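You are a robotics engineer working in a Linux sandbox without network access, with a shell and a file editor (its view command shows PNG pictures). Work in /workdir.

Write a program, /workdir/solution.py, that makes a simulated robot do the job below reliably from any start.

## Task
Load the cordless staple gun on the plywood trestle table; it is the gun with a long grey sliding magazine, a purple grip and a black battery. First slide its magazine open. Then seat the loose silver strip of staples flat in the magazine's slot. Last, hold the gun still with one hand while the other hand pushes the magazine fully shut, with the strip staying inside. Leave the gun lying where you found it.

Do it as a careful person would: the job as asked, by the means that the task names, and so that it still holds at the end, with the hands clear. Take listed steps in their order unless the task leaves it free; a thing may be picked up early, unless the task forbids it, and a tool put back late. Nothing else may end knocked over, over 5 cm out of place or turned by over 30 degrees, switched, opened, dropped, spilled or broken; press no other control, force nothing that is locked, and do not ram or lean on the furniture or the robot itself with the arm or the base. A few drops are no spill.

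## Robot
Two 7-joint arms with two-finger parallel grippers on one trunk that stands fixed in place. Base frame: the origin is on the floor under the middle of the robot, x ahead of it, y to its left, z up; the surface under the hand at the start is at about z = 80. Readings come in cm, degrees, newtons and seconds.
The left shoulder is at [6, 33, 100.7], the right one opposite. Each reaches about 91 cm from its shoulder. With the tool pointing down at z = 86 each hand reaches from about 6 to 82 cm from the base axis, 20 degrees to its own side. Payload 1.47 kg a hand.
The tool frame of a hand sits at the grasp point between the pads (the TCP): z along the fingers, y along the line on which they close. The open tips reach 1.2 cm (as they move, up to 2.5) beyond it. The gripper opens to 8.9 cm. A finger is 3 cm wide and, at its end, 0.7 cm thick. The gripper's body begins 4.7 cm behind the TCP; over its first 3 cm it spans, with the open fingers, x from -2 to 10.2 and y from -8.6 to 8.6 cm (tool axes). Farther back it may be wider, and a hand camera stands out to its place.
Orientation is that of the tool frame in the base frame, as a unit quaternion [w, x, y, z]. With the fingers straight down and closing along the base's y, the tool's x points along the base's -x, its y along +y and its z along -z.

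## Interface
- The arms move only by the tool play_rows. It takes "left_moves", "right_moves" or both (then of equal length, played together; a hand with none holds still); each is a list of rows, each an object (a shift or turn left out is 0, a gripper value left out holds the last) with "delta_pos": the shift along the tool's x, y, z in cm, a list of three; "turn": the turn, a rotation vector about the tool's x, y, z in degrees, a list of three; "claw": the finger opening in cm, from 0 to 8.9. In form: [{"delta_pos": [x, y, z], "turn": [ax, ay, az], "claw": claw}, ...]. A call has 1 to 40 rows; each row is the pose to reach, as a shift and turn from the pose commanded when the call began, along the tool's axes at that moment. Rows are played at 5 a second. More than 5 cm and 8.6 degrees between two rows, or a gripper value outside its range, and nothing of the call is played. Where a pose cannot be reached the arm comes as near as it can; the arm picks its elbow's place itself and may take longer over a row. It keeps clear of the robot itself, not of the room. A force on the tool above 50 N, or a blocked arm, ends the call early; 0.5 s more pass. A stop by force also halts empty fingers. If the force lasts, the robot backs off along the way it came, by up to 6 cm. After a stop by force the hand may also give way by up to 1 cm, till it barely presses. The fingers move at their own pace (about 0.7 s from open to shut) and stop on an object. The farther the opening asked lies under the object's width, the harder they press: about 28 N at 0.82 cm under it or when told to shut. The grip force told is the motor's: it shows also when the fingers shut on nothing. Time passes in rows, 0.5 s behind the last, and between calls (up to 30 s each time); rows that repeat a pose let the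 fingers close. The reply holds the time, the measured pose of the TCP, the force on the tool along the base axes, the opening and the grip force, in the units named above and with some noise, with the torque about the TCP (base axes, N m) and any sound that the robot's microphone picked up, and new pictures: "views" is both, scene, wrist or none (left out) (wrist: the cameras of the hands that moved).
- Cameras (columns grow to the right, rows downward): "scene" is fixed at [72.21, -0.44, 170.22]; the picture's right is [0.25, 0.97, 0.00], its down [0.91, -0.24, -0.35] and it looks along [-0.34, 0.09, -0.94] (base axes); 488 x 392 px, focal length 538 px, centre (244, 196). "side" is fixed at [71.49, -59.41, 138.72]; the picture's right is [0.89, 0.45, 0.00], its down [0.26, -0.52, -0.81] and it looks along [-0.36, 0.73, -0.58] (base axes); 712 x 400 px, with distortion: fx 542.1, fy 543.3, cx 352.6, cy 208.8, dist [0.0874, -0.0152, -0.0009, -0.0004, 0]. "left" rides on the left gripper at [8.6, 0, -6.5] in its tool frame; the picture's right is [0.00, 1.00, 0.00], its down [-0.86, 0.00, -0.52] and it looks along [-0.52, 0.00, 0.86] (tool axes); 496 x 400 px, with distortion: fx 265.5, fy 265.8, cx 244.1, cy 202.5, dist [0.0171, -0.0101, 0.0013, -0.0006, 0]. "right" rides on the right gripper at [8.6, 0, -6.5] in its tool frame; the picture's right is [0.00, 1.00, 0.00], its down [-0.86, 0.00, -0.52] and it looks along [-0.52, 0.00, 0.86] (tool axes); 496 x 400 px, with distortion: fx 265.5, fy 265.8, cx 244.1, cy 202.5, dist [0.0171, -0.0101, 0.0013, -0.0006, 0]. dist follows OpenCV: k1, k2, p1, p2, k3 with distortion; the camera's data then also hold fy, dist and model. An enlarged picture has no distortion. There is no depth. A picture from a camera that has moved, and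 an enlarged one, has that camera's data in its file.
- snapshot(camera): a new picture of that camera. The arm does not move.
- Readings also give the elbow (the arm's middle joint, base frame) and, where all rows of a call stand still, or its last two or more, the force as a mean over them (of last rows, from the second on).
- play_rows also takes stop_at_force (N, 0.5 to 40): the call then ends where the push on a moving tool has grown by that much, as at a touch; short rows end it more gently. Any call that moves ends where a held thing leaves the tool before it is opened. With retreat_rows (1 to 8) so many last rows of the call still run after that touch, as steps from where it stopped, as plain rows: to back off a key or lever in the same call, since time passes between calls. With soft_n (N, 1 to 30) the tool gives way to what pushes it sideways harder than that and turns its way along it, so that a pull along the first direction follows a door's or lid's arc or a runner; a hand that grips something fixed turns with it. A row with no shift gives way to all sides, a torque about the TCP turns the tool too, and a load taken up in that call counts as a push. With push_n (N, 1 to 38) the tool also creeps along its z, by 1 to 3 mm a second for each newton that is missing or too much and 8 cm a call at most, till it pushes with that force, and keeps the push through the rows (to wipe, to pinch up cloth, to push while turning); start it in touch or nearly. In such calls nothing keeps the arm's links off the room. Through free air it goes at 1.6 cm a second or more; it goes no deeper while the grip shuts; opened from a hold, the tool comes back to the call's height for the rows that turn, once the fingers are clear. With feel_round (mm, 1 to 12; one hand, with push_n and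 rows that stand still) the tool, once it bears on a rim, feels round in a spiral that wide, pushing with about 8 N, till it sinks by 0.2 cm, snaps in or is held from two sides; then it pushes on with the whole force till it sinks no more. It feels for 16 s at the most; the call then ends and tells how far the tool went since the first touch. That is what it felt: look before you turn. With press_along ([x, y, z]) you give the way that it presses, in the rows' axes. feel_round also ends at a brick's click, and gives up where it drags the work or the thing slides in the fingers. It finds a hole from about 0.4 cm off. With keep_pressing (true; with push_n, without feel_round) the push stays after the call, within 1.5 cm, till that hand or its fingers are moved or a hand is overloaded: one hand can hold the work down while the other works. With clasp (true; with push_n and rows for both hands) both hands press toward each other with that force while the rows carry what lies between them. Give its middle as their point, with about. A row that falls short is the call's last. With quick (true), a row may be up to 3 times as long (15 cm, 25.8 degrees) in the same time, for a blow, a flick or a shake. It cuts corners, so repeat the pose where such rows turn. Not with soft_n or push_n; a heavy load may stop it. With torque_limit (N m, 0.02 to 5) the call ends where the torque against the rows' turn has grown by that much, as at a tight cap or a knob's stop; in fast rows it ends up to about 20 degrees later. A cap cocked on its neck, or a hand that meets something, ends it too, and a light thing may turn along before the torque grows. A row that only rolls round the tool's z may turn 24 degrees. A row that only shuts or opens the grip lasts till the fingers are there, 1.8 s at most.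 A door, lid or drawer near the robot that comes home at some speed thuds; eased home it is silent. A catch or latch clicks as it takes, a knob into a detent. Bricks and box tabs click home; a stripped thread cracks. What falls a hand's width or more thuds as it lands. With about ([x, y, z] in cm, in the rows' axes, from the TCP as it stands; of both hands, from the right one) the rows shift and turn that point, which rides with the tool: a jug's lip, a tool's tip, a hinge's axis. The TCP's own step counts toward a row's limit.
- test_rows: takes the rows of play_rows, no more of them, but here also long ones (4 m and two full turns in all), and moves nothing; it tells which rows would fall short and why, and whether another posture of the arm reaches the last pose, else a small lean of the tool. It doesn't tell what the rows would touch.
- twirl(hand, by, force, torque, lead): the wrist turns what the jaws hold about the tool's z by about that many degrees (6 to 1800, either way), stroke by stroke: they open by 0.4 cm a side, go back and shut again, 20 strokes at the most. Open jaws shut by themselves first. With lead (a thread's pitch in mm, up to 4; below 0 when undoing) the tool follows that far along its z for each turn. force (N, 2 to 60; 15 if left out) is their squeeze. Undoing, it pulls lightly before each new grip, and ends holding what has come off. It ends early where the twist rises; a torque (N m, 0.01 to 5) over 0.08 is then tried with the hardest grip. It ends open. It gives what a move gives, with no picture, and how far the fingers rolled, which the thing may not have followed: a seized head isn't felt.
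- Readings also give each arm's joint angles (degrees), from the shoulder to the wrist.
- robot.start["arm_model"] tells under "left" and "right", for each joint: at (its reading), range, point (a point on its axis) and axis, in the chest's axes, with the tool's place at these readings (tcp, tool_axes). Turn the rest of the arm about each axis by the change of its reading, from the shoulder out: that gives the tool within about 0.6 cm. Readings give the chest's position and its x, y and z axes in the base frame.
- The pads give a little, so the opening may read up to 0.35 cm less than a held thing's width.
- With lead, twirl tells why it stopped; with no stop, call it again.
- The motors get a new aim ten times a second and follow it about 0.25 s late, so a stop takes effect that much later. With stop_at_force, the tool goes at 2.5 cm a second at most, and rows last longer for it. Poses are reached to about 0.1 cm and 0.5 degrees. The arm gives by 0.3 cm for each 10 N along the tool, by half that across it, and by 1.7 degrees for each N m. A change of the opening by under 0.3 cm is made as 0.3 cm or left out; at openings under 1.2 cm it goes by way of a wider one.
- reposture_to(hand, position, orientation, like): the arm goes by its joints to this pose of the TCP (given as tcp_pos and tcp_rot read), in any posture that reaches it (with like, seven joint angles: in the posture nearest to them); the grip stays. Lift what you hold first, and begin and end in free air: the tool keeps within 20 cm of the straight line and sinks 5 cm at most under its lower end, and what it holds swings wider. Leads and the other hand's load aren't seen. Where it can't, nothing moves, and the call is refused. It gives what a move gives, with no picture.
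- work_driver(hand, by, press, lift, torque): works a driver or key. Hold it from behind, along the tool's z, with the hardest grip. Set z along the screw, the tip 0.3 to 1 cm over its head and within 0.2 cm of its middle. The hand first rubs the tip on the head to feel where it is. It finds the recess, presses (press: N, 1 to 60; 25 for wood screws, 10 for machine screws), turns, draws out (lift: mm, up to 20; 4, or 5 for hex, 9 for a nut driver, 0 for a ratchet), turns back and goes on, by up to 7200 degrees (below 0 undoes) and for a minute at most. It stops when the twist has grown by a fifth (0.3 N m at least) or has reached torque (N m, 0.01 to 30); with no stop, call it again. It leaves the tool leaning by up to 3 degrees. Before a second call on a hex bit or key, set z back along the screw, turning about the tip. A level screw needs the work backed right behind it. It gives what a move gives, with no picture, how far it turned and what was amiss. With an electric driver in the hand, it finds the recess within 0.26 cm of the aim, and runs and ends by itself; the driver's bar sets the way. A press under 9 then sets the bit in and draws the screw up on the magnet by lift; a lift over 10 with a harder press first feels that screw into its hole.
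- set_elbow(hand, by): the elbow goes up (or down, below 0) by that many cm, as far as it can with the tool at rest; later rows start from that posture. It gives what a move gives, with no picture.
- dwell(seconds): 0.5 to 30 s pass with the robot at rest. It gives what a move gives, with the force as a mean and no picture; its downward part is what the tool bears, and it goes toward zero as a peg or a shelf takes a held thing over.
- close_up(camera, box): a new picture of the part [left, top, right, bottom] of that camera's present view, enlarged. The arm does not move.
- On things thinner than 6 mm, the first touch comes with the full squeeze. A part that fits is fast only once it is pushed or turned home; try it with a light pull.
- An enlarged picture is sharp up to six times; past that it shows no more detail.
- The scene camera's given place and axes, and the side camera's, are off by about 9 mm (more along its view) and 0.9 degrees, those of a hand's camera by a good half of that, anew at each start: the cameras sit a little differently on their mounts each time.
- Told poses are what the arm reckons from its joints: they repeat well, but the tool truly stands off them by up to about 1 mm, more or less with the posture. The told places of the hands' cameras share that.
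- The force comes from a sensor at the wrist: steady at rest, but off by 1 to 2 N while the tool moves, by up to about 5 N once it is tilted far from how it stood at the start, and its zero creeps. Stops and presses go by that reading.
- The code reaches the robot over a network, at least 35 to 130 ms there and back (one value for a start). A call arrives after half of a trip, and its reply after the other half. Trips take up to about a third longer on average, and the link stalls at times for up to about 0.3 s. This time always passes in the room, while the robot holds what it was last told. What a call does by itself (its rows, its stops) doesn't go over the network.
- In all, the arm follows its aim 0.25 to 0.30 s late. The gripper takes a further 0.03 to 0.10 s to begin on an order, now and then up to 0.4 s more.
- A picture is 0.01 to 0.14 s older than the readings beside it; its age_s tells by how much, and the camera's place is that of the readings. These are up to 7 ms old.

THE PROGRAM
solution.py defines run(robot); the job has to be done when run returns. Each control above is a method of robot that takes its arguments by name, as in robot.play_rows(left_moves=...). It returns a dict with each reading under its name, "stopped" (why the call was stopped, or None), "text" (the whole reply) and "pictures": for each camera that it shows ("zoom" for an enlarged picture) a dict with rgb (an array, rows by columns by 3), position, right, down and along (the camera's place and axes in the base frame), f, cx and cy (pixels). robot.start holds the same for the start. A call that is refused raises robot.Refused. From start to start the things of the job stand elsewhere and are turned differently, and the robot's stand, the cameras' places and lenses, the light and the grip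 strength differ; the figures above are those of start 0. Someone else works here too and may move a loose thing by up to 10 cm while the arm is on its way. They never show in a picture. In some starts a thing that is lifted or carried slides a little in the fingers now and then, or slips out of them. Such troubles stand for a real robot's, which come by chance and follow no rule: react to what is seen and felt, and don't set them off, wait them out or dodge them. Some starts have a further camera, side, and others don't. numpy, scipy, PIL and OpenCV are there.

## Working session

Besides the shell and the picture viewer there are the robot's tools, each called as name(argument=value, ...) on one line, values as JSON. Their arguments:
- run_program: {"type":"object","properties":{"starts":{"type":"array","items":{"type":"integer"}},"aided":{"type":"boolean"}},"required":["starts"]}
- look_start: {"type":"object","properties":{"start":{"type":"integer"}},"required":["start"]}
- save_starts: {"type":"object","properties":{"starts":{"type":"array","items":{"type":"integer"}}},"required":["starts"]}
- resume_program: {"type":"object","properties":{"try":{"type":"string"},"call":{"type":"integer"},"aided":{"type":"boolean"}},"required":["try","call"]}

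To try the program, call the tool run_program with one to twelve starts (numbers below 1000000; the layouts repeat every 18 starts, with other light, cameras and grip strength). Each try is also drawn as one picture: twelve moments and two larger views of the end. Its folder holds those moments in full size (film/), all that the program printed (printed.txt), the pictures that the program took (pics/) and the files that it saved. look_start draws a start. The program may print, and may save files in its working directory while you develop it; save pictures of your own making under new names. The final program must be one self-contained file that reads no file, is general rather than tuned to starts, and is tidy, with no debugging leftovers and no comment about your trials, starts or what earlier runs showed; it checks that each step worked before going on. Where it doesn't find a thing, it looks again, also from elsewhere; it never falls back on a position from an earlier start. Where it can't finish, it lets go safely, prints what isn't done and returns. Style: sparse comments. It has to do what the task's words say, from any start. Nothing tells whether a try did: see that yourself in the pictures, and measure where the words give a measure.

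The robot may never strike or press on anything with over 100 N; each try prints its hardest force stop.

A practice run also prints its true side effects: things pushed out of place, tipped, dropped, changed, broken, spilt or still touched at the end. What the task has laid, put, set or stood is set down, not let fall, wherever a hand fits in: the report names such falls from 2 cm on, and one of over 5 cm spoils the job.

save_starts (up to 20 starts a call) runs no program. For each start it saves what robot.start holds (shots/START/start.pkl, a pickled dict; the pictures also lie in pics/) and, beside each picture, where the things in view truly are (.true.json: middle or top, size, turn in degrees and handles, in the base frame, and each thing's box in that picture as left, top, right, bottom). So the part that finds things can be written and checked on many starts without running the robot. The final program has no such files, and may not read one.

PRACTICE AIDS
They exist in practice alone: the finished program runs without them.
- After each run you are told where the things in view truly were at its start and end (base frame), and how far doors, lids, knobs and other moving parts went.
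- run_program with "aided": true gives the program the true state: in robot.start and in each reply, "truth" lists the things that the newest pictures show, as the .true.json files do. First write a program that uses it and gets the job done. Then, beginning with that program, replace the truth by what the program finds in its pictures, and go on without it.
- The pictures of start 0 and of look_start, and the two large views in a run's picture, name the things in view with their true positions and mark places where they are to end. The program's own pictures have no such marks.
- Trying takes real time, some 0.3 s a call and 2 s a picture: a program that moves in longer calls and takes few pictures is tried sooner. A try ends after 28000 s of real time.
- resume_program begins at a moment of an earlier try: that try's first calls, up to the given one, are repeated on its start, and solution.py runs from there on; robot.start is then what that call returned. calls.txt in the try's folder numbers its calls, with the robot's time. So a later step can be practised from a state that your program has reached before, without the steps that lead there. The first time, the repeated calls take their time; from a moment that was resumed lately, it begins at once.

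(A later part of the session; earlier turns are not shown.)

run_program(starts=[50401,61202,72003,82804,93605,104406,115207,126008,136809,147610,158411,169212])

```text
start 50401: the program ran to its end; ended at 135 s after 79 calls; force stops 0; side effects: none; picture: runs/042_start50401/film.png
truly, at the start (base frame, cm): staple gun magazine middle [47.9, -15.7, 83.3], slid to 0.0 (shut 0.0, open 11.0); staple strip middle [54.2, 10.5, 80.4], turned -69.0 degrees; staple gun magazine top [47.9, -17.5, 82.5], turned 90.0 degrees; staple gun middle [42.2, -19.6, 82.6], turned -180.0 degrees; staple gun trigger middle [39.0, -22.0, 82.2], slid to -0.0 (shut 0.0, open 0.7); staple gun battery release catch middle [36.1, -5.6, 85.2], turned to -0.0 degrees (shut 0.0, open 10.0); stapler safety nose middle [51.3, -28.2, 82.6], slid to -0.0 (shut 0.0, open 0.8); staple gun battery middle [36.1, -6.6, 82.6], turned -180.0 degrees; blue underlay piece middle [62.0, -19.0, 81.9], turned 90.0 degrees; plywood subfloor panel middle [62.0, -19.0, 80.9], turned 90.0 degrees; seam roller wheel middle [35.0, 23.0, 81.9], turned to 0.0 degrees (shut 0.0, open 360.0); blistered cork panel middle [50.0, 35.0, 80.7], turned 90.0 degrees; seam roller middle [32.9, 36.3, 81.5], turned 90.0 degrees; damp pine board middle [78.0, -17.0, 80.9], turned 90.0 degrees
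truly, at the end (base frame, cm): staple gun magazine middle [47.9, -15.8, 83.3], slid to 0.0 (shut 0.0, open 11.0); staple strip middle [47.8, -17.5, 83.1], turned -90.0 degrees; staple gun magazine top [47.9, -17.5, 82.5], turned 90.0 degrees; staple gun middle [42.1, -19.7, 82.6], turned -180.0 degrees; staple gun trigger middle [39.0, -22.0, 82.2], slid to -0.0 (shut 0.0, open 0.7); staple gun battery release catch middle [36.1, -5.6, 85.2], turned to -0.0 degrees (shut 0.0, open 10.0); staple gun battery middle [36.1, -6.6, 82.6], turned -180.0 degrees; stapler safety nose middle [51.3, -28.3, 82.6], slid to -0.0 (shut 0.0, open 0.8); blue underlay piece middle [62.0, -19.0, 81.9], turned 90.0 degrees; plywood subfloor panel middle [62.0, -19.0, 80.9], turned 90.0 degrees; damp pine board middle [78.0, -17.0, 80.9], turned 90.0 degrees
truly, parts that move: staple gun magazine slides from 0 (shut) to 110 (open) mm: 0 at the start, 0 to 110 on the way, 0 at the end; staple gun trigger slides from 0 (shut) to 7 (open) mm: -0 at the start, -0 to -0 on the way, -0 at the end; staple gun battery release catch turns from 0 (shut) to 10 (open) degrees: -0 at the start, -0 to -0 on the way, -0 at the end; stapler safety nose slides from 0 (shut) to 8 (open) mm: -0 at the start, -0 to -0 on the way, -0 at the end; seam roller wheel turns from 0 (shut) to 360 (open) degrees: 0 at the start, 0 to 0 on the way, 0 at the end
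The gun is loaded and shut.

start 61202: the program ran to its end; ended at 162 s after 91 calls; force stops 0; side effects: none; picture: runs/042_start61202/film.png
truly, at the start (base frame, cm): staple gun magazine middle [52.9, -10.7, 83.3], slid to 0.0 (shut 0.0, open 11.0); staple strip middle [56.9, 12.7, 80.4], turned 45.0 degrees; staple gun magazine top [52.9, -12.5, 82.5], turned 90.0 degrees; staple gun middle [47.2, -14.6, 82.6], turned -180.0 degrees; seam roller wheel middle [40.0, 28.0, 81.9], turned to 0.0 degrees (shut 0.0, open 360.0); staple gun trigger middle [44.0, -17.0, 82.2], slid to -0.0 (shut 0.0, open 0.7); stapler safety nose middle [56.3, -23.2, 82.6], slid to -0.0 (shut 0.0, open 0.8); staple gun battery release catch middle [41.1, -0.6, 85.2], turned to -0.0 degrees (shut 0.0, open 10.0); staple gun battery middle [41.1, -1.6, 82.6], turned -180.0 degrees; blistered cork panel middle [55.0, 40.0, 80.7], turned 90.0 degrees; blue underlay piece middle [67.0, -14.0, 81.9], turned 90.0 degrees; seam roller middle [37.9, 41.3, 81.5], turned 90.0 degrees; plywood subfloor panel middle [67.0, -14.0, 80.9], turned 90.0 degrees; bare baseboard piece middle [72.9, 35.0, 80.6], turned 90.0 degrees
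truly, at the end (base frame, cm): staple gun magazine middle [52.8, -10.8, 83.3], slid to 0.0 (shut 0.0, open 11.0); staple strip middle [52.8, -12.5, 83.1], turned 91.0 degrees; staple gun magazine top [52.8, -12.6, 82.5], turned 90.0 degrees; staple gun middle [47.1, -14.8, 82.6], turned -180.0 degrees; staple gun trigger middle [43.9, -17.1, 82.2], slid to -0.0 (shut 0.0, open 0.7); staple gun battery release catch middle [40.9, -0.7, 85.2], turned to -0.0 degrees (shut 0.0, open 10.0); staple gun battery middle [40.9, -1.7, 82.6], turned -180.0 degrees; stapler safety nose middle [56.2, -23.3, 82.6], slid to -0.0 (shut 0.0, open 0.8); blue underlay piece middle [67.0, -14.0, 81.9], turned 90.0 degrees; plywood subfloor panel middle [67.0, -14.0, 80.9], turned 90.0 degrees; damp pine board middle [83.0, -12.0, 80.9], turned 90.0 degrees
truly, parts that move: staple gun magazine slides from 0 (shut) to 110 (open) mm: 0 at the start, 0 to 110 on the way, 0 at the end; seam roller wheel turns from 0 (shut) to 360 (open) degrees: 0 at the start, 0 to 0 on the way, 0 at the end; staple gun trigger slides from 0 (shut) to 7 (open) mm: -0 at the start, -0 to -0 on the way, -0 at the end; stapler safety nose slides from 0 (shut) to 8 (open) mm: -0 at the start, -0 to -0 on the way, -0 at the end; staple gun battery release catch turns from 0 (shut) to 10 (open) degrees: -0 at the start, -0 to -0 on the way, -0 at the end
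The gun is loaded and shut.

start 72003: the program ran to its end; ended at 142 s after 82 calls; force stops 0; side effects: none; picture: runs/042_start72003/film.png
truly, at the start (base frame, cm): staple gun magazine middle [52.9, -5.7, 83.3], slid to 0.0 (shut 0.0, open 11.0); staple strip middle [33.7, 8.1, 80.4], turned 105.0 degrees; staple gun magazine top [52.9, -7.5, 82.5], turned 90.0 degrees; staple gun middle [47.1, -9.7, 82.6], turned 180.0 degrees; staple gun trigger middle [44.0, -12.0, 82.2], slid to -0.0 (shut 0.0, open 0.7); staple gun battery release catch middle [41.1, 4.4, 85.2], turned to -0.0 degrees (shut 0.0, open 10.0); staple gun battery middle [41.1, 3.4, 82.6], turned 180.0 degrees; stapler safety nose middle [56.2, -18.3, 82.6], slid to -0.0 (shut 0.0, open 0.8); seam roller wheel middle [40.0, 33.0, 81.9], turned to 0.0 degrees (shut 0.0, open 360.0); blue underlay piece middle [67.0, -9.0, 81.9], turned 90.0 degrees; plywood subfloor panel middle [67.0, -9.0, 80.9], turned 90.0 degrees
truly, at the end (base frame, cm): staple gun magazine middle [52.8, -5.5, 83.3], slid to 0.0 (shut 0.0, open 11.0); staple strip middle [52.9, -7.4, 83.1], turned 90.0 degrees; staple gun magazine top [52.8, -7.3, 82.5], turned 90.0 degrees; staple gun middle [47.1, -9.4, 82.6], turned -180.0 degrees; staple gun trigger middle [44.0, -11.8, 82.2], slid to -0.0 (shut 0.0, open 0.7); staple gun battery release catch middle [41.0, 4.6, 85.2], turned to -0.0 degrees (shut 0.0, open 10.0); staple gun battery middle [41.0, 3.6, 82.6], turned -180.0 degrees; stapler safety nose middle [56.2, -18.0, 82.6], slid to -0.0 (shut 0.0, open 0.8); blue underlay piece middle [67.0, -9.0, 81.9], turned 90.0 degrees; plywood subfloor panel middle [67.0, -9.0, 80.9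], turned 90.0 degrees; damp pine board middle [83.0, -7.0, 80.9], turned 90.0 degrees
truly, parts that move: staple gun magazine slides from 0 (shut) to 110 (open) mm: 0 at the start, 0 to 110 on the way, 0 at the end; staple gun trigger slides from 0 (shut) to 7 (open) mm: -0 at the start, -0 to -0 on the way, -0 at the end; staple gun battery release catch turns from 0 (shut) to 10 (open) degrees: -0 at the start, -0 to -0 on the way, -0 at the end; stapler safety nose slides from 0 (shut) to 8 (open) mm: -0 at the start, -0 to -0 on the way, -0 at the end; seam roller wheel turns from 0 (shut) to 360 (open) degrees: 0 at the start, 0 to 0 on the way, 0 at the end
The gun is loaded and shut.

start 82804: the program ran to its end; ended at 170 s after 97 calls; force stops 0; side effects: none; picture: runs/042_start82804/film.png
truly, at the start (base frame, cm): staple gun magazine middle [47.9, -5.7, 83.3], slid to 0.0 (shut 0.0, open 11.0); staple strip middle [52.5, 18.8, 80.4], turned -78.0 degrees; staple gun magazine top [47.9, -7.5, 82.5], turned 90.0 degrees; staple gun middle [42.2, -9.6, 82.6], turned -180.0 degrees; staple gun trigger middle [39.0, -12.0, 82.2], slid to -0.0 (shut 0.0, open 0.7); staple gun battery release catch middle [36.1, 4.4, 85.2], turned to -0.0 degrees (shut 0.0, open 10.0); seam roller wheel middle [35.0, 33.0, 81.9], turned to 0.0 degrees (shut 0.0, open 360.0); staple gun battery middle [36.1, 3.4, 82.6], turned -180.0 degrees; stapler safety nose middle [51.3, -18.2, 82.6], slid to -0.0 (shut 0.0, open 0.8); blistered cork panel middle [50.0, 45.0, 80.7], turned 90.0 degrees; blue underlay piece middle [62.0, -9.0, 81.9], turned 90.0 degrees; plywood subfloor panel middle [62.0, -9.0, 80.9], turned 90.0 degrees; seam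 roller middle [32.9, 46.3, 81.5], turned 90.0 degrees; bare baseboard piece middle [67.9, 40.0, 80.6], turned 90.0 degrees
truly, at the end (base frame, cm): staple gun magazine middle [48.0, -5.9, 83.3], slid to 0.0 (shut 0.0, open 11.0); staple strip middle [47.9, -7.7, 83.1], turned -90.0 degrees; staple gun magazine top [48.0, -7.7, 82.5], turned 90.0 degrees; staple gun middle [42.2, -9.8, 82.6], turned -180.0 degrees; staple gun trigger middle [39.1, -12.2, 82.2], slid to -0.0 (shut 0.0, open 0.7); staple gun battery release catch middle [36.1, 4.3, 85.2], turned to -0.0 degrees (shut 0.0, open 10.0); staple gun battery middle [36.1, 3.3, 82.6], turned -180.0 degrees; stapler safety nose middle [51.3, -18.4, 82.6], slid to -0.0 (shut 0.0, open 0.8); blue underlay piece middle [62.0, -9.0, 81.9], turned 90.0 degrees; plywood subfloor panel middle [62.0, -9.0, 80.9], turned 90.0 degrees; damp pine board middle [78.0, -7.0, 80.9], turned 90.0 degrees
truly, parts that move: staple gun magazine slides from 0 (shut) to 110 (open) mm: 0 at the start, 0 to 110 on the way, 0 at the end; staple gun trigger slides from 0 (shut) to 7 (open) mm: -0 at the start, -0 to -0 on the way, -0 at the end; staple gun battery release catch turns from 0 (shut) to 10 (open) degrees: -0 at the start, -0 to -0 on the way, -0 at the end; seam roller wheel turns from 0 (shut) to 360 (open) degrees: 0 at the start, 0 to 0 on the way, 0 at the end; stapler safety nose slides from 0 (shut) to 8 (open) mm: -0 at the start, -0 to -0 on the way, -0 at the end
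Setback: the strip is no longer where it was
The gun is loaded and shut.

start 93605: the program ran to its end; ended at 140 s after 82 calls; force stops 0; side effects: none; picture: runs/042_start93605/film.png
truly, at the start (base frame, cm): staple gun magazine middle [57.9, -10.7, 83.3], slid to 0.0 (shut 0.0, open 11.0); staple strip middle [51.8, 12.2, 80.4], turned 79.0 degrees; staple gun magazine top [57.9, -12.5, 82.5], turned 90.0 degrees; staple gun middle [52.1, -14.7, 82.6], turned 180.0 degrees; staple gun battery release catch middle [46.1, -0.6, 85.2], turned to -0.0 degrees (shut 0.0, open 10.0); staple gun trigger middle [49.0, -17.0, 82.2], slid to -0.0 (shut 0.0, open 0.7); staple gun battery middle [46.1, -1.6, 82.6], turned 180.0 degrees; seam roller wheel middle [45.0, 28.0, 81.9], turned to 0.0 degrees (shut 0.0, open 360.0); stapler safety nose middle [61.2, -23.3, 82.6], slid to -0.0 (shut 0.0, open 0.8); seam roller middle [42.9, 41.3, 81.5], turned 90.0 degrees
truly, at the end (base frame, cm): staple gun magazine middle [57.9, -10.8, 83.3], slid to 0.0 (shut 0.0, open 11.0); staple strip middle [57.9, -12.5, 83.1], turned 90.0 degrees; staple gun magazine top [57.9, -12.5, 82.5], turned 90.0 degrees; staple gun middle [52.1, -14.7, 82.6], turned -180.0 degrees; staple gun trigger middle [49.0, -17.1, 82.2], slid to -0.0 (shut 0.0, open 0.7); staple gun battery release catch middle [46.0, -0.7, 85.2], turned to -0.0 degrees (shut 0.0, open 10.0); staple gun battery middle [46.0, -1.7, 82.6], turned -180.0 degrees; stapler safety nose middle [61.3, -23.2, 82.6], slid to -0.0 (shut 0.0, open 0.8); blue underlay piece middle [72.0, -14.0, 81.9], turned 90.0 degrees; plywood subfloor panel middle [72.0, -14.0, 80.9], turned 90.0 degrees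; damp pine board middle [88.0, -12.0, 80.9], turned 90.0 degrees
truly, parts that move: staple gun magazine slides from 0 (shut) to 110 (open) mm: 0 at the start, 0 to 110 on the way, 0 at the end; staple gun battery release catch turns from 0 (shut) to 10 (open) degrees: -0 at the start, -0 to -0 on the way, -0 at the end; staple gun trigger slides from 0 (shut) to 7 (open) mm: -0 at the start, -0 to -0 on the way, -0 at the end; seam roller wheel turns from 0 (shut) to 360 (open) degrees: 0 at the start, 0 to 0 on the way, 0 at the end; stapler safety nose slides from 0 (shut) to 8 (open) mm: -0 at the start, -0 to -0 on the way, -0 at the end
The gun is loaded and shut.

start 104406: the program ran to its end; ended at 146 s after 82 calls; force stops 0; side effects: none; picture: runs/042_start104406/film.png
truly, at the start (base frame, cm): staple gun magazine middle [47.9, -15.7, 83.3], slid to 0.0 (shut 0.0, open 11.0); staple strip middle [29.8, 15.6, 80.4], turned -77.0 degrees; staple gun magazine top [47.9, -17.5, 82.5], turned 90.0 degrees; staple gun middle [42.2, -19.6, 82.6], turned -180.0 degrees; staple gun battery release catch middle [36.1, -5.6, 85.2], turned to -0.0 degrees (shut 0.0, open 10.0); staple gun trigger middle [39.0, -22.0, 82.2], slid to -0.0 (shut 0.0, open 0.7); staple gun battery middle [36.1, -6.6, 82.6], turned -180.0 degrees; seam roller wheel middle [35.0, 23.0, 81.9], turned to 0.0 degrees (shut 0.0, open 360.0); stapler safety nose middle [51.3, -28.2, 82.6], slid to -0.0 (shut 0.0, open 0.8); blue underlay piece middle [62.0, -19.0, 81.9], turned 90.0 degrees; plywood subfloor panel middle [62.0, -19.0, 80.9], turned 90.0 degrees; blistered cork panel middle [50.0, 35.0, 80.7], turned 90.0 degrees
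truly, at the end (base frame, cm): staple gun magazine middle [47.9, -15.9, 83.3], slid to 0.0 (shut 0.0, open 11.0); staple strip middle [47.9, -17.9, 83.1], turned -89.0 degrees; staple gun magazine top [47.9, -17.6, 82.5], turned 90.0 degrees; staple gun middle [42.1, -19.8, 82.6], turned -180.0 degrees; staple gun trigger middle [39.0, -22.2, 82.2], slid to -0.0 (shut 0.0, open 0.7); staple gun battery release catch middle [36.0, -5.8, 85.2], turned to -0.0 degrees (shut 0.0, open 10.0); staple gun battery middle [36.0, -6.8, 82.6], turned -180.0 degrees; stapler safety nose middle [51.3, -28.4, 82.6], slid to -0.0 (shut 0.0, open 0.8); blue underlay piece middle [62.0, -19.0, 81.9], turned 90.0 degrees; plywood subfloor panel middle [62.0, -19.0, 80.9], turned 90.0 degrees; damp pine board middle [78.0, -17.0, 80.9], turned 90.0 degrees
truly, parts that move: staple gun magazine slides from 0 (shut) to 110 (open) mm: 0 at the start, 0 to 110 on the way, 0 at the end; staple gun battery release catch turns from 0 (shut) to 10 (open) degrees: -0 at the start, -0 to -0 on the way, -0 at the end; staple gun trigger slides from 0 (shut) to 7 (open) mm: -0 at the start, -0 to -0 on the way, -0 at the end; seam roller wheel turns from 0 (shut) to 360 (open) degrees: 0 at the start, 0 to 0 on the way, 0 at the end; stapler safety nose slides from 0 (shut) to 8 (open) mm: -0 at the start, -0 to -0 on the way, -0 at the end
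The gun is loaded and shut.

start 115207: the program ran to its end; ended at 139 s after 82 calls; force stops 0; side effects: none; picture: runs/042_start115207/film.png
truly, at the start (base frame, cm): staple gun magazine middle [52.9, -15.7, 83.3], slid to 0.0 (shut 0.0, open 11.0); staple strip middle [37.1, 15.7, 80.4], turned 165.0 degrees; staple gun magazine top [52.9, -17.5, 82.5], turned 90.0 degrees; staple gun middle [47.2, -19.6, 82.6], turned -180.0 degrees; staple gun trigger middle [44.0, -22.0, 82.2], slid to -0.0 (shut 0.0, open 0.7); seam roller wheel middle [40.0, 23.0, 81.9], turned to 0.0 degrees (shut 0.0, open 360.0); staple gun battery release catch middle [41.1, -5.6, 85.2], turned to -0.0 degrees (shut 0.0, open 10.0); stapler safety nose middle [56.3, -28.2, 82.6], slid to -0.0 (shut 0.0, open 0.8); staple gun battery middle [41.1, -6.6, 82.6], turned -180.0 degrees; blue underlay piece middle [67.0, -19.0, 81.9], turned 90.0 degrees; seam roller middle [37.9, 36.3, 81.5], turned 90.0 degrees; plywood subfloor panel middle [67.0, -19.0, 80.9], turned 90.0 degrees; blistered cork panel middle [55.0, 35.0, 80.7], turned 90.0 degrees
truly, at the end (base frame, cm): staple gun magazine middle [52.8, -15.8, 83.3], slid to 0.0 (shut 0.0, open 11.0); staple strip middle [52.8, -17.7, 83.1], turned 91.0 degrees; staple gun magazine top [52.8, -17.5, 82.5], turned 91.0 degrees; staple gun middle [47.1, -19.8, 82.6], turned -179.0 degrees; staple gun trigger middle [44.0, -22.1, 82.2], slid to -0.0 (shut 0.0, open 0.7); staple gun battery release catch middle [40.9, -5.8, 85.2], turned to -0.0 degrees (shut 0.0, open 10.0); staple gun battery middle [40.9, -6.8, 82.6], turned -179.0 degrees; stapler safety nose middle [56.3, -28.2, 82.6],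 slid to -0.0 (shut 0.0, open 0.8); blue underlay piece middle [67.0, -19.0, 81.9], turned 90.0 degrees; plywood subfloor panel middle [67.0, -19.0, 80.9], turned 90.0 degrees; damp pine board middle [83.0, -17.0, 80.9], turned 90.0 degrees
truly, parts that move: staple gun magazine slides from 0 (shut) to 110 (open) mm: 0 at the start, 0 to 110 on the way, 0 at the end; staple gun trigger slides from 0 (shut) to 7 (open) mm: -0 at the start, -0 to -0 on the way, -0 at the end; seam roller wheel turns from 0 (shut) to 360 (open) degrees: 0 at the start, 0 to 0 on the way, 0 at the end; staple gun battery release catch turns from 0 (shut) to 10 (open) degrees: -0 at the start, -0 to -0 on the way, -0 at the end; stapler safety nose slides from 0 (shut) to 8 (open) mm: -0 at the start, -0 to -0 on the way, -0 at the end
The gun is loaded and shut.

start 126008: the program ran to its end; ended at 142 s after 83 calls; force stops 0; side effects: none; picture: runs/042_start126008/film.png
truly, at the start (base frame, cm): staple gun magazine middle [47.9, -15.7, 83.3], slid to 0.0 (shut 0.0, open 11.0); staple strip middle [41.7, 9.0, 80.4], turned 46.0 degrees; staple gun magazine top [47.9, -17.5, 82.5], turned 90.0 degrees; staple gun middle [42.2, -19.6, 82.6], turned -180.0 degrees; staple gun battery release catch middle [36.1, -5.6, 85.2], turned to -0.0 degrees (shut 0.0, open 10.0); staple gun trigger middle [39.0, -22.0, 82.2], slid to -0.0 (shut 0.0, open 0.7); staple gun battery middle [36.1, -6.6, 82.6], turned -180.0 degrees; stapler safety nose middle [51.3, -28.2, 82.6], slid to -0.0 (shut 0.0, open 0.8); seam roller wheel middle [35.0, 23.0, 81.9], turned to 0.0 degrees (shut 0.0, open 360.0); blue underlay piece middle [62.0, -19.0, 81.9], turned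 90.0 degrees; plywood subfloor panel middle [62.0, -19.0, 80.9], turned 90.0 degrees; blistered cork panel middle [50.0, 35.0, 80.7], turned 90.0 degrees; seam roller middle [32.9, 36.3, 81.5], turned 90.0 degrees
truly, at the end (base frame, cm): staple gun magazine middle [47.8, -15.7, 83.3], slid to 0.0 (shut 0.0, open 11.0); staple strip middle [47.8, -17.5, 83.1], turned 91.0 degrees; staple gun magazine top [47.8, -17.4, 82.5], turned 91.0 degrees; staple gun middle [42.0, -19.6, 82.6], turned -179.0 degrees; staple gun trigger middle [38.9, -22.0, 82.2], slid to -0.0 (shut 0.0, open 0.7); staple gun battery release catch middle [35.8, -5.6, 85.2], turned to -0.0 degrees (shut 0.0, open 10.0); staple gun battery middle [35.9, -6.6, 82.6], turned -179.0 degrees; stapler safety nose middle [51.2, -28.1, 82.6], slid to -0.0 (shut 0.0, open 0.8); blue underlay piece middle [62.0, -19.0, 81.9], turned 90.0 degrees; plywood subfloor panel middle [62.0, -19.0, 80.9], turned 90.0 degrees; damp pine board middle [78.0, -17.0, 80.9], turned 90.0 degrees
truly, parts that move: staple gun magazine slides from 0 (shut) to 110 (open) mm: 0 at the start, 0 to 110 on the way, 0 at the end; staple gun battery release catch turns from 0 (shut) to 10 (open) degrees: -0 at the start, -0 to -0 on the way, -0 at the end; staple gun trigger slides from 0 (shut) to 7 (open) mm: -0 at the start, -0 to -0 on the way, -0 at the end; stapler safety nose slides from 0 (shut) to 8 (open) mm: -0 at the start, -0 to -0 on the way, -0 at the end; seam roller wheel turns from 0 (shut) to 360 (open) degrees: 0 at the start, 0 to 0 on the way, 0 at the end
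The gun is loaded and shut.

start 136809: the program ran to its end; ended at 137 s after 81 calls; force stops 0; side effects: none; picture: runs/042_start136809/film.png
truly, at the start (base frame, cm): staple gun magazine middle [57.9, -5.7, 83.3], slid to 0.0 (shut 0.0, open 11.0); staple strip middle [61.3, 15.1, 80.4], turned 125.0 degrees; staple gun magazine top [57.9, -7.5, 82.5], turned 90.0 degrees; staple gun middle [52.2, -9.6, 82.6], turned -180.0 degrees; seam roller wheel middle [45.0, 33.0, 81.9], turned to 0.0 degrees (shut 0.0, open 360.0); staple gun battery release catch middle [46.1, 4.4, 85.2], turned to -0.0 degrees (shut 0.0, open 10.0); staple gun battery middle [46.1, 3.4, 82.6], turned -180.0 degrees; staple gun trigger middle [49.0, -12.0, 82.2], slid to -0.0 (shut 0.0, open 0.7); seam roller middle [42.9, 46.3, 81.5], turned 90.0 degrees; stapler safety nose middle [61.3, -18.2, 82.6], slid to -0.0 (shut 0.0, open 0.8); blistered cork panel middle [60.0, 45.0, 80.7], turned 90.0 degrees
truly, at the end (base frame, cm): staple gun magazine middle [57.8, -5.8, 83.3], slid to 0.0 (shut 0.0, open 11.0); staple strip middle [57.8, -7.6, 83.1], turned 91.0 degrees; staple gun magazine top [57.8, -7.5, 82.5], turned 91.0 degrees; staple gun middle [52.1, -9.8, 82.6], turned -179.0 degrees; staple gun trigger middle [48.9, -12.2, 82.2], slid to -0.0 (shut 0.0, open 0.7); staple gun battery release catch middle [45.8, 4.2, 85.2], turned to -0.0 degrees (shut 0.0, open 10.0); staple gun battery middle [45.8, 3.2, 82.6], turned -179.0 degrees; stapler safety nose middle [61.3, -18.2, 82.6], slid to -0.0 (shut 0.0, open 0.8); blue underlay piece middle [72.0, -9.0, 81.9], turned 90.0 degrees; plywood subfloor panel middle [72.0, -9.0, 80.9],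 turned 90.0 degrees; damp pine board middle [88.0, -7.0, 80.9], turned 90.0 degrees
truly, parts that move: staple gun magazine slides from 0 (shut) to 110 (open) mm: 0 at the start, 0 to 110 on the way, 0 at the end; seam roller wheel turns from 0 (shut) to 360 (open) degrees: 0 at the start, 0 to 0 on the way, 0 at the end; staple gun battery release catch turns from 0 (shut) to 10 (open) degrees: -0 at the start, -0 to -0 on the way, -0 at the end; staple gun trigger slides from 0 (shut) to 7 (open) mm: -0 at the start, -0 to -0 on the way, -0 at the end; stapler safety nose slides from 0 (shut) to 8 (open) mm: -0 at the start, -0 to -0 on the way, -0 at the end
The gun is loaded and shut.

start 147610: the program ran to its end; ended at 137 s after 82 calls; force stops 0; side effects: none; picture: runs/042_start147610/film.png
truly, at the start (base frame, cm): staple gun magazine middle [52.9, -15.7, 83.3], slid to 0.0 (shut 0.0, open 11.0); staple strip middle [57.4, 13.8, 80.4], turned -32.0 degrees; staple gun magazine top [52.9, -17.5, 82.5], turned 90.0 degrees; staple gun middle [47.2, -19.6, 82.6], turned -180.0 degrees; seam roller wheel middle [40.0, 23.0, 81.9], turned to 0.0 degrees (shut 0.0, open 360.0); staple gun trigger middle [44.0, -22.0, 82.2], slid to -0.0 (shut 0.0, open 0.7); staple gun battery release catch middle [41.1, -5.6, 85.2], turned to -0.0 degrees (shut 0.0, open 10.0); staple gun battery middle [41.1, -6.6, 82.6], turned -180.0 degrees; stapler safety nose middle [56.3, -28.2, 82.6], slid to -0.0 (shut 0.0, open 0.8); blistered cork panel middle [55.0, 35.0, 80.7], turned 90.0 degrees; seam roller middle [37.9, 36.3, 81.5], turned 90.0 degrees; blue underlay piece middle [67.0, -19.0, 81.9], turned 90.0 degrees; plywood subfloor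 panel middle [67.0, -19.0, 80.9], turned 90.0 degrees; bare baseboard piece middle [72.9, 30.0, 80.6], turned 90.0 degrees
truly, at the end (base frame, cm): staple gun magazine middle [52.8, -15.8, 83.3], slid to 0.0 (shut 0.0, open 11.0); staple strip middle [52.9, -17.8, 83.1], turned -90.0 degrees; staple gun magazine top [52.8, -17.6, 82.5], turned 90.0 degrees; staple gun middle [47.1, -19.8, 82.6], turned -180.0 degrees; staple gun trigger middle [43.9, -22.2, 82.2], slid to -0.0 (shut 0.0, open 0.7); staple gun battery release catch middle [40.9, -5.8, 85.2], turned to -0.0 degrees (shut 0.0, open 10.0); staple gun battery middle [40.9, -6.8, 82.6], turned -180.0 degrees; stapler safety nose middle [56.2, -28.3, 82.6], slid to -0.0 (shut 0.0, open 0.8); blue underlay piece middle [67.0, -19.0, 81.9], turned 90.0 degrees; plywood subfloor panel middle [67.0, -19.0, 80.9], turned 90.0 degrees; damp pine board middle [83.0, -17.0, 80.9], turned 90.0 degrees
truly, parts that move: staple gun magazine slides from 0 (shut) to 110 (open) mm: 0 at the start, 0 to 110 on the way, 0 at the end; seam roller wheel turns from 0 (shut) to 360 (open) degrees: 0 at the start, 0 to 0 on the way, 0 at the end; staple gun trigger slides from 0 (shut) to 7 (open) mm: -0 at the start, -0 to -0 on the way, -0 at the end; staple gun battery release catch turns from 0 (shut) to 10 (open) degrees: -0 at the start, -0 to -0 on the way, -0 at the end; stapler safety nose slides from 0 (shut) to 8 (open) mm: -0 at the start, -0 to -0 on the way, -0 at the end
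The gun is loaded and shut.

start 158411: the program ran to its end; ended at 142 s after 83 calls; force stops 0; side effects: none; picture: runs/042_start158411/film.png
truly, at the start (base frame, cm): staple gun magazine middle [57.9, -5.7, 83.3], slid to 0.0 (shut 0.0, open 11.0); staple strip middle [64.4, 23.6, 80.4], turned -95.0 degrees; staple gun magazine top [57.9, -7.5, 82.5], turned 90.0 degrees; staple gun middle [52.1, -9.7, 82.6], turned 180.0 degrees; seam roller wheel middle [45.0, 33.0, 81.9], turned to 0.0 degrees (shut 0.0, open 360.0); staple gun battery release catch middle [46.1, 4.4, 85.2], turned to -0.0 degrees (shut 0.0, open 10.0); staple gun battery middle [46.1, 3.4, 82.6], turned 180.0 degrees; seam roller middle [42.9, 46.3, 81.5], turned 90.0 degrees; blistered cork panel middle [60.0, 45.0, 80.7], turned 90.0 degrees
truly, at the end (base frame, cm): staple gun magazine middle [57.8, -5.8, 83.3], slid to 0.0 (shut 0.0, open 11.0); staple strip middle [57.9, -7.6, 83.1], turned -89.0 degrees; staple gun magazine top [57.8, -7.6, 82.5], turned 90.0 degrees; staple gun middle [52.1, -9.7, 82.6], turned -180.0 degrees; staple gun trigger middle [49.0, -12.1, 82.2], slid to -0.0 (shut 0.0, open 0.7); staple gun battery release catch middle [46.0, 4.3, 85.2], turned to -0.0 degrees (shut 0.0, open 10.0); staple gun battery middle [46.0, 3.3, 82.6], turned -180.0 degrees; stapler safety nose middle [61.2, -18.3, 82.6], slid to -0.0 (shut 0.0, open 0.8); blue underlay piece middle [72.0, -9.0, 81.9], turned 90.0 degrees; plywood subfloor panel middle [72.0, -9.0, 80.9], turned 90.0 degrees; damp pine board middle [88.0, -7.0, 80.9], turned 90.0 degrees
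truly, parts that move: staple gun magazine slides from 0 (shut) to 110 (open) mm: 0 at the start, 0 to 110 on the way, 0 at the end; seam roller wheel turns from 0 (shut) to 360 (open) degrees: 0 at the start, 0 to 0 on the way, 0 at the end; staple gun battery release catch turns from 0 (shut) to 10 (open) degrees: -0 at the start, -0 to -0 on the way, -0 at the end; staple gun trigger slides from 0 (shut) to 7 (open) mm: -0 at the start, -0 to -0 on the way, -0 at the end; stapler safety nose slides from 0 (shut) to 8 (open) mm: -0 at the start, -0 to -0 on the way, -0 at the end
The gun is loaded and shut.

start 169212: the program ran to its end; ended at 136 s after 79 calls; force stops 0; side effects: none; picture: runs/042_start169212/film.png
truly, at the start (base frame, cm): staple gun magazine middle [47.9, -10.7, 83.3], slid to 0.0 (shut 0.0, open 11.0); staple strip middle [43.4, 9.6, 80.4], turned 164.0 degrees; staple gun magazine top [47.9, -12.5, 82.5], turned 90.0 degrees; staple gun middle [42.2, -14.6, 82.6], turned -180.0 degrees; staple gun battery release catch middle [36.1, -0.6, 85.2], turned to -0.0 degrees (shut 0.0, open 10.0); staple gun trigger middle [39.0, -17.0, 82.2], slid to -0.0 (shut 0.0, open 0.7); stapler safety nose middle [51.3, -23.2, 82.6], slid to -0.0 (shut 0.0, open 0.8); staple gun battery middle [36.1, -1.6, 82.6], turned -180.0 degrees; seam roller wheel middle [35.0, 28.0, 81.9], turned to 0.0 degrees (shut 0.0, open 360.0); blue underlay piece middle [62.0, -14.0, 81.9], turned 90.0 degrees; plywood subfloor panel middle [62.0, -14.0, 80.9], turned 90.0 degrees; blistered cork panel middle [50.0, 40.0, 80.7], turned 90.0 degrees; seam roller middle [32.9, 41.3, 81.5], turned 90.0 degrees
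truly, at the end (base frame, cm): staple gun magazine middle [47.8, -11.0, 83.3], slid to 0.0 (shut 0.0, open 11.0); staple strip middle [47.8, -12.9, 83.1], turned 90.0 degrees; staple gun magazine top [47.8, -12.8, 82.5], turned 90.0 degrees; staple gun middle [42.1, -14.9, 82.6], turned -180.0 degrees; staple gun trigger middle [38.9, -17.3, 82.2], slid to -0.0 (shut 0.0, open 0.7); staple gun battery release catch middle [36.0, -0.9, 85.2], turned to -0.0 degrees (shut 0.0, open 10.0); staple gun battery middle [36.0, -1.9, 82.6], turned -180.0 degrees; stapler safety nose middle [51.2, -23.5, 82.6], slid to -0.0 (shut 0.0, open 0.8); blue underlay piece middle [62.0, -14.0, 81.9], turned 90.0 degrees; plywood subfloor panel middle [62.0, -14.0, 80.9], turned 90.0 degrees; damp pine board middle [78.0, -12.0, 80.9], turned 90.0 degrees
truly, parts that move: staple gun magazine slides from 0 (shut) to 110 (open) mm: 0 at the start, 0 to 110 on the way, 0 at the end; staple gun battery release catch turns from 0 (shut) to 10 (open) degrees: -0 at the start, -0 to -0 on the way, -0 at the end; staple gun trigger slides from 0 (shut) to 7 (open) mm: -0 at the start, -0 to -0 on the way, -0 at the end; stapler safety nose slides from 0 (shut) to 8 (open) mm: -0 at the start, -0 to -0 on the way, -0 at the end; seam roller wheel turns from 0 (shut) to 360 (open) degrees: 0 at the start, 0 to 0 on the way, 0 at the end
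The gun is loaded and shut.
```

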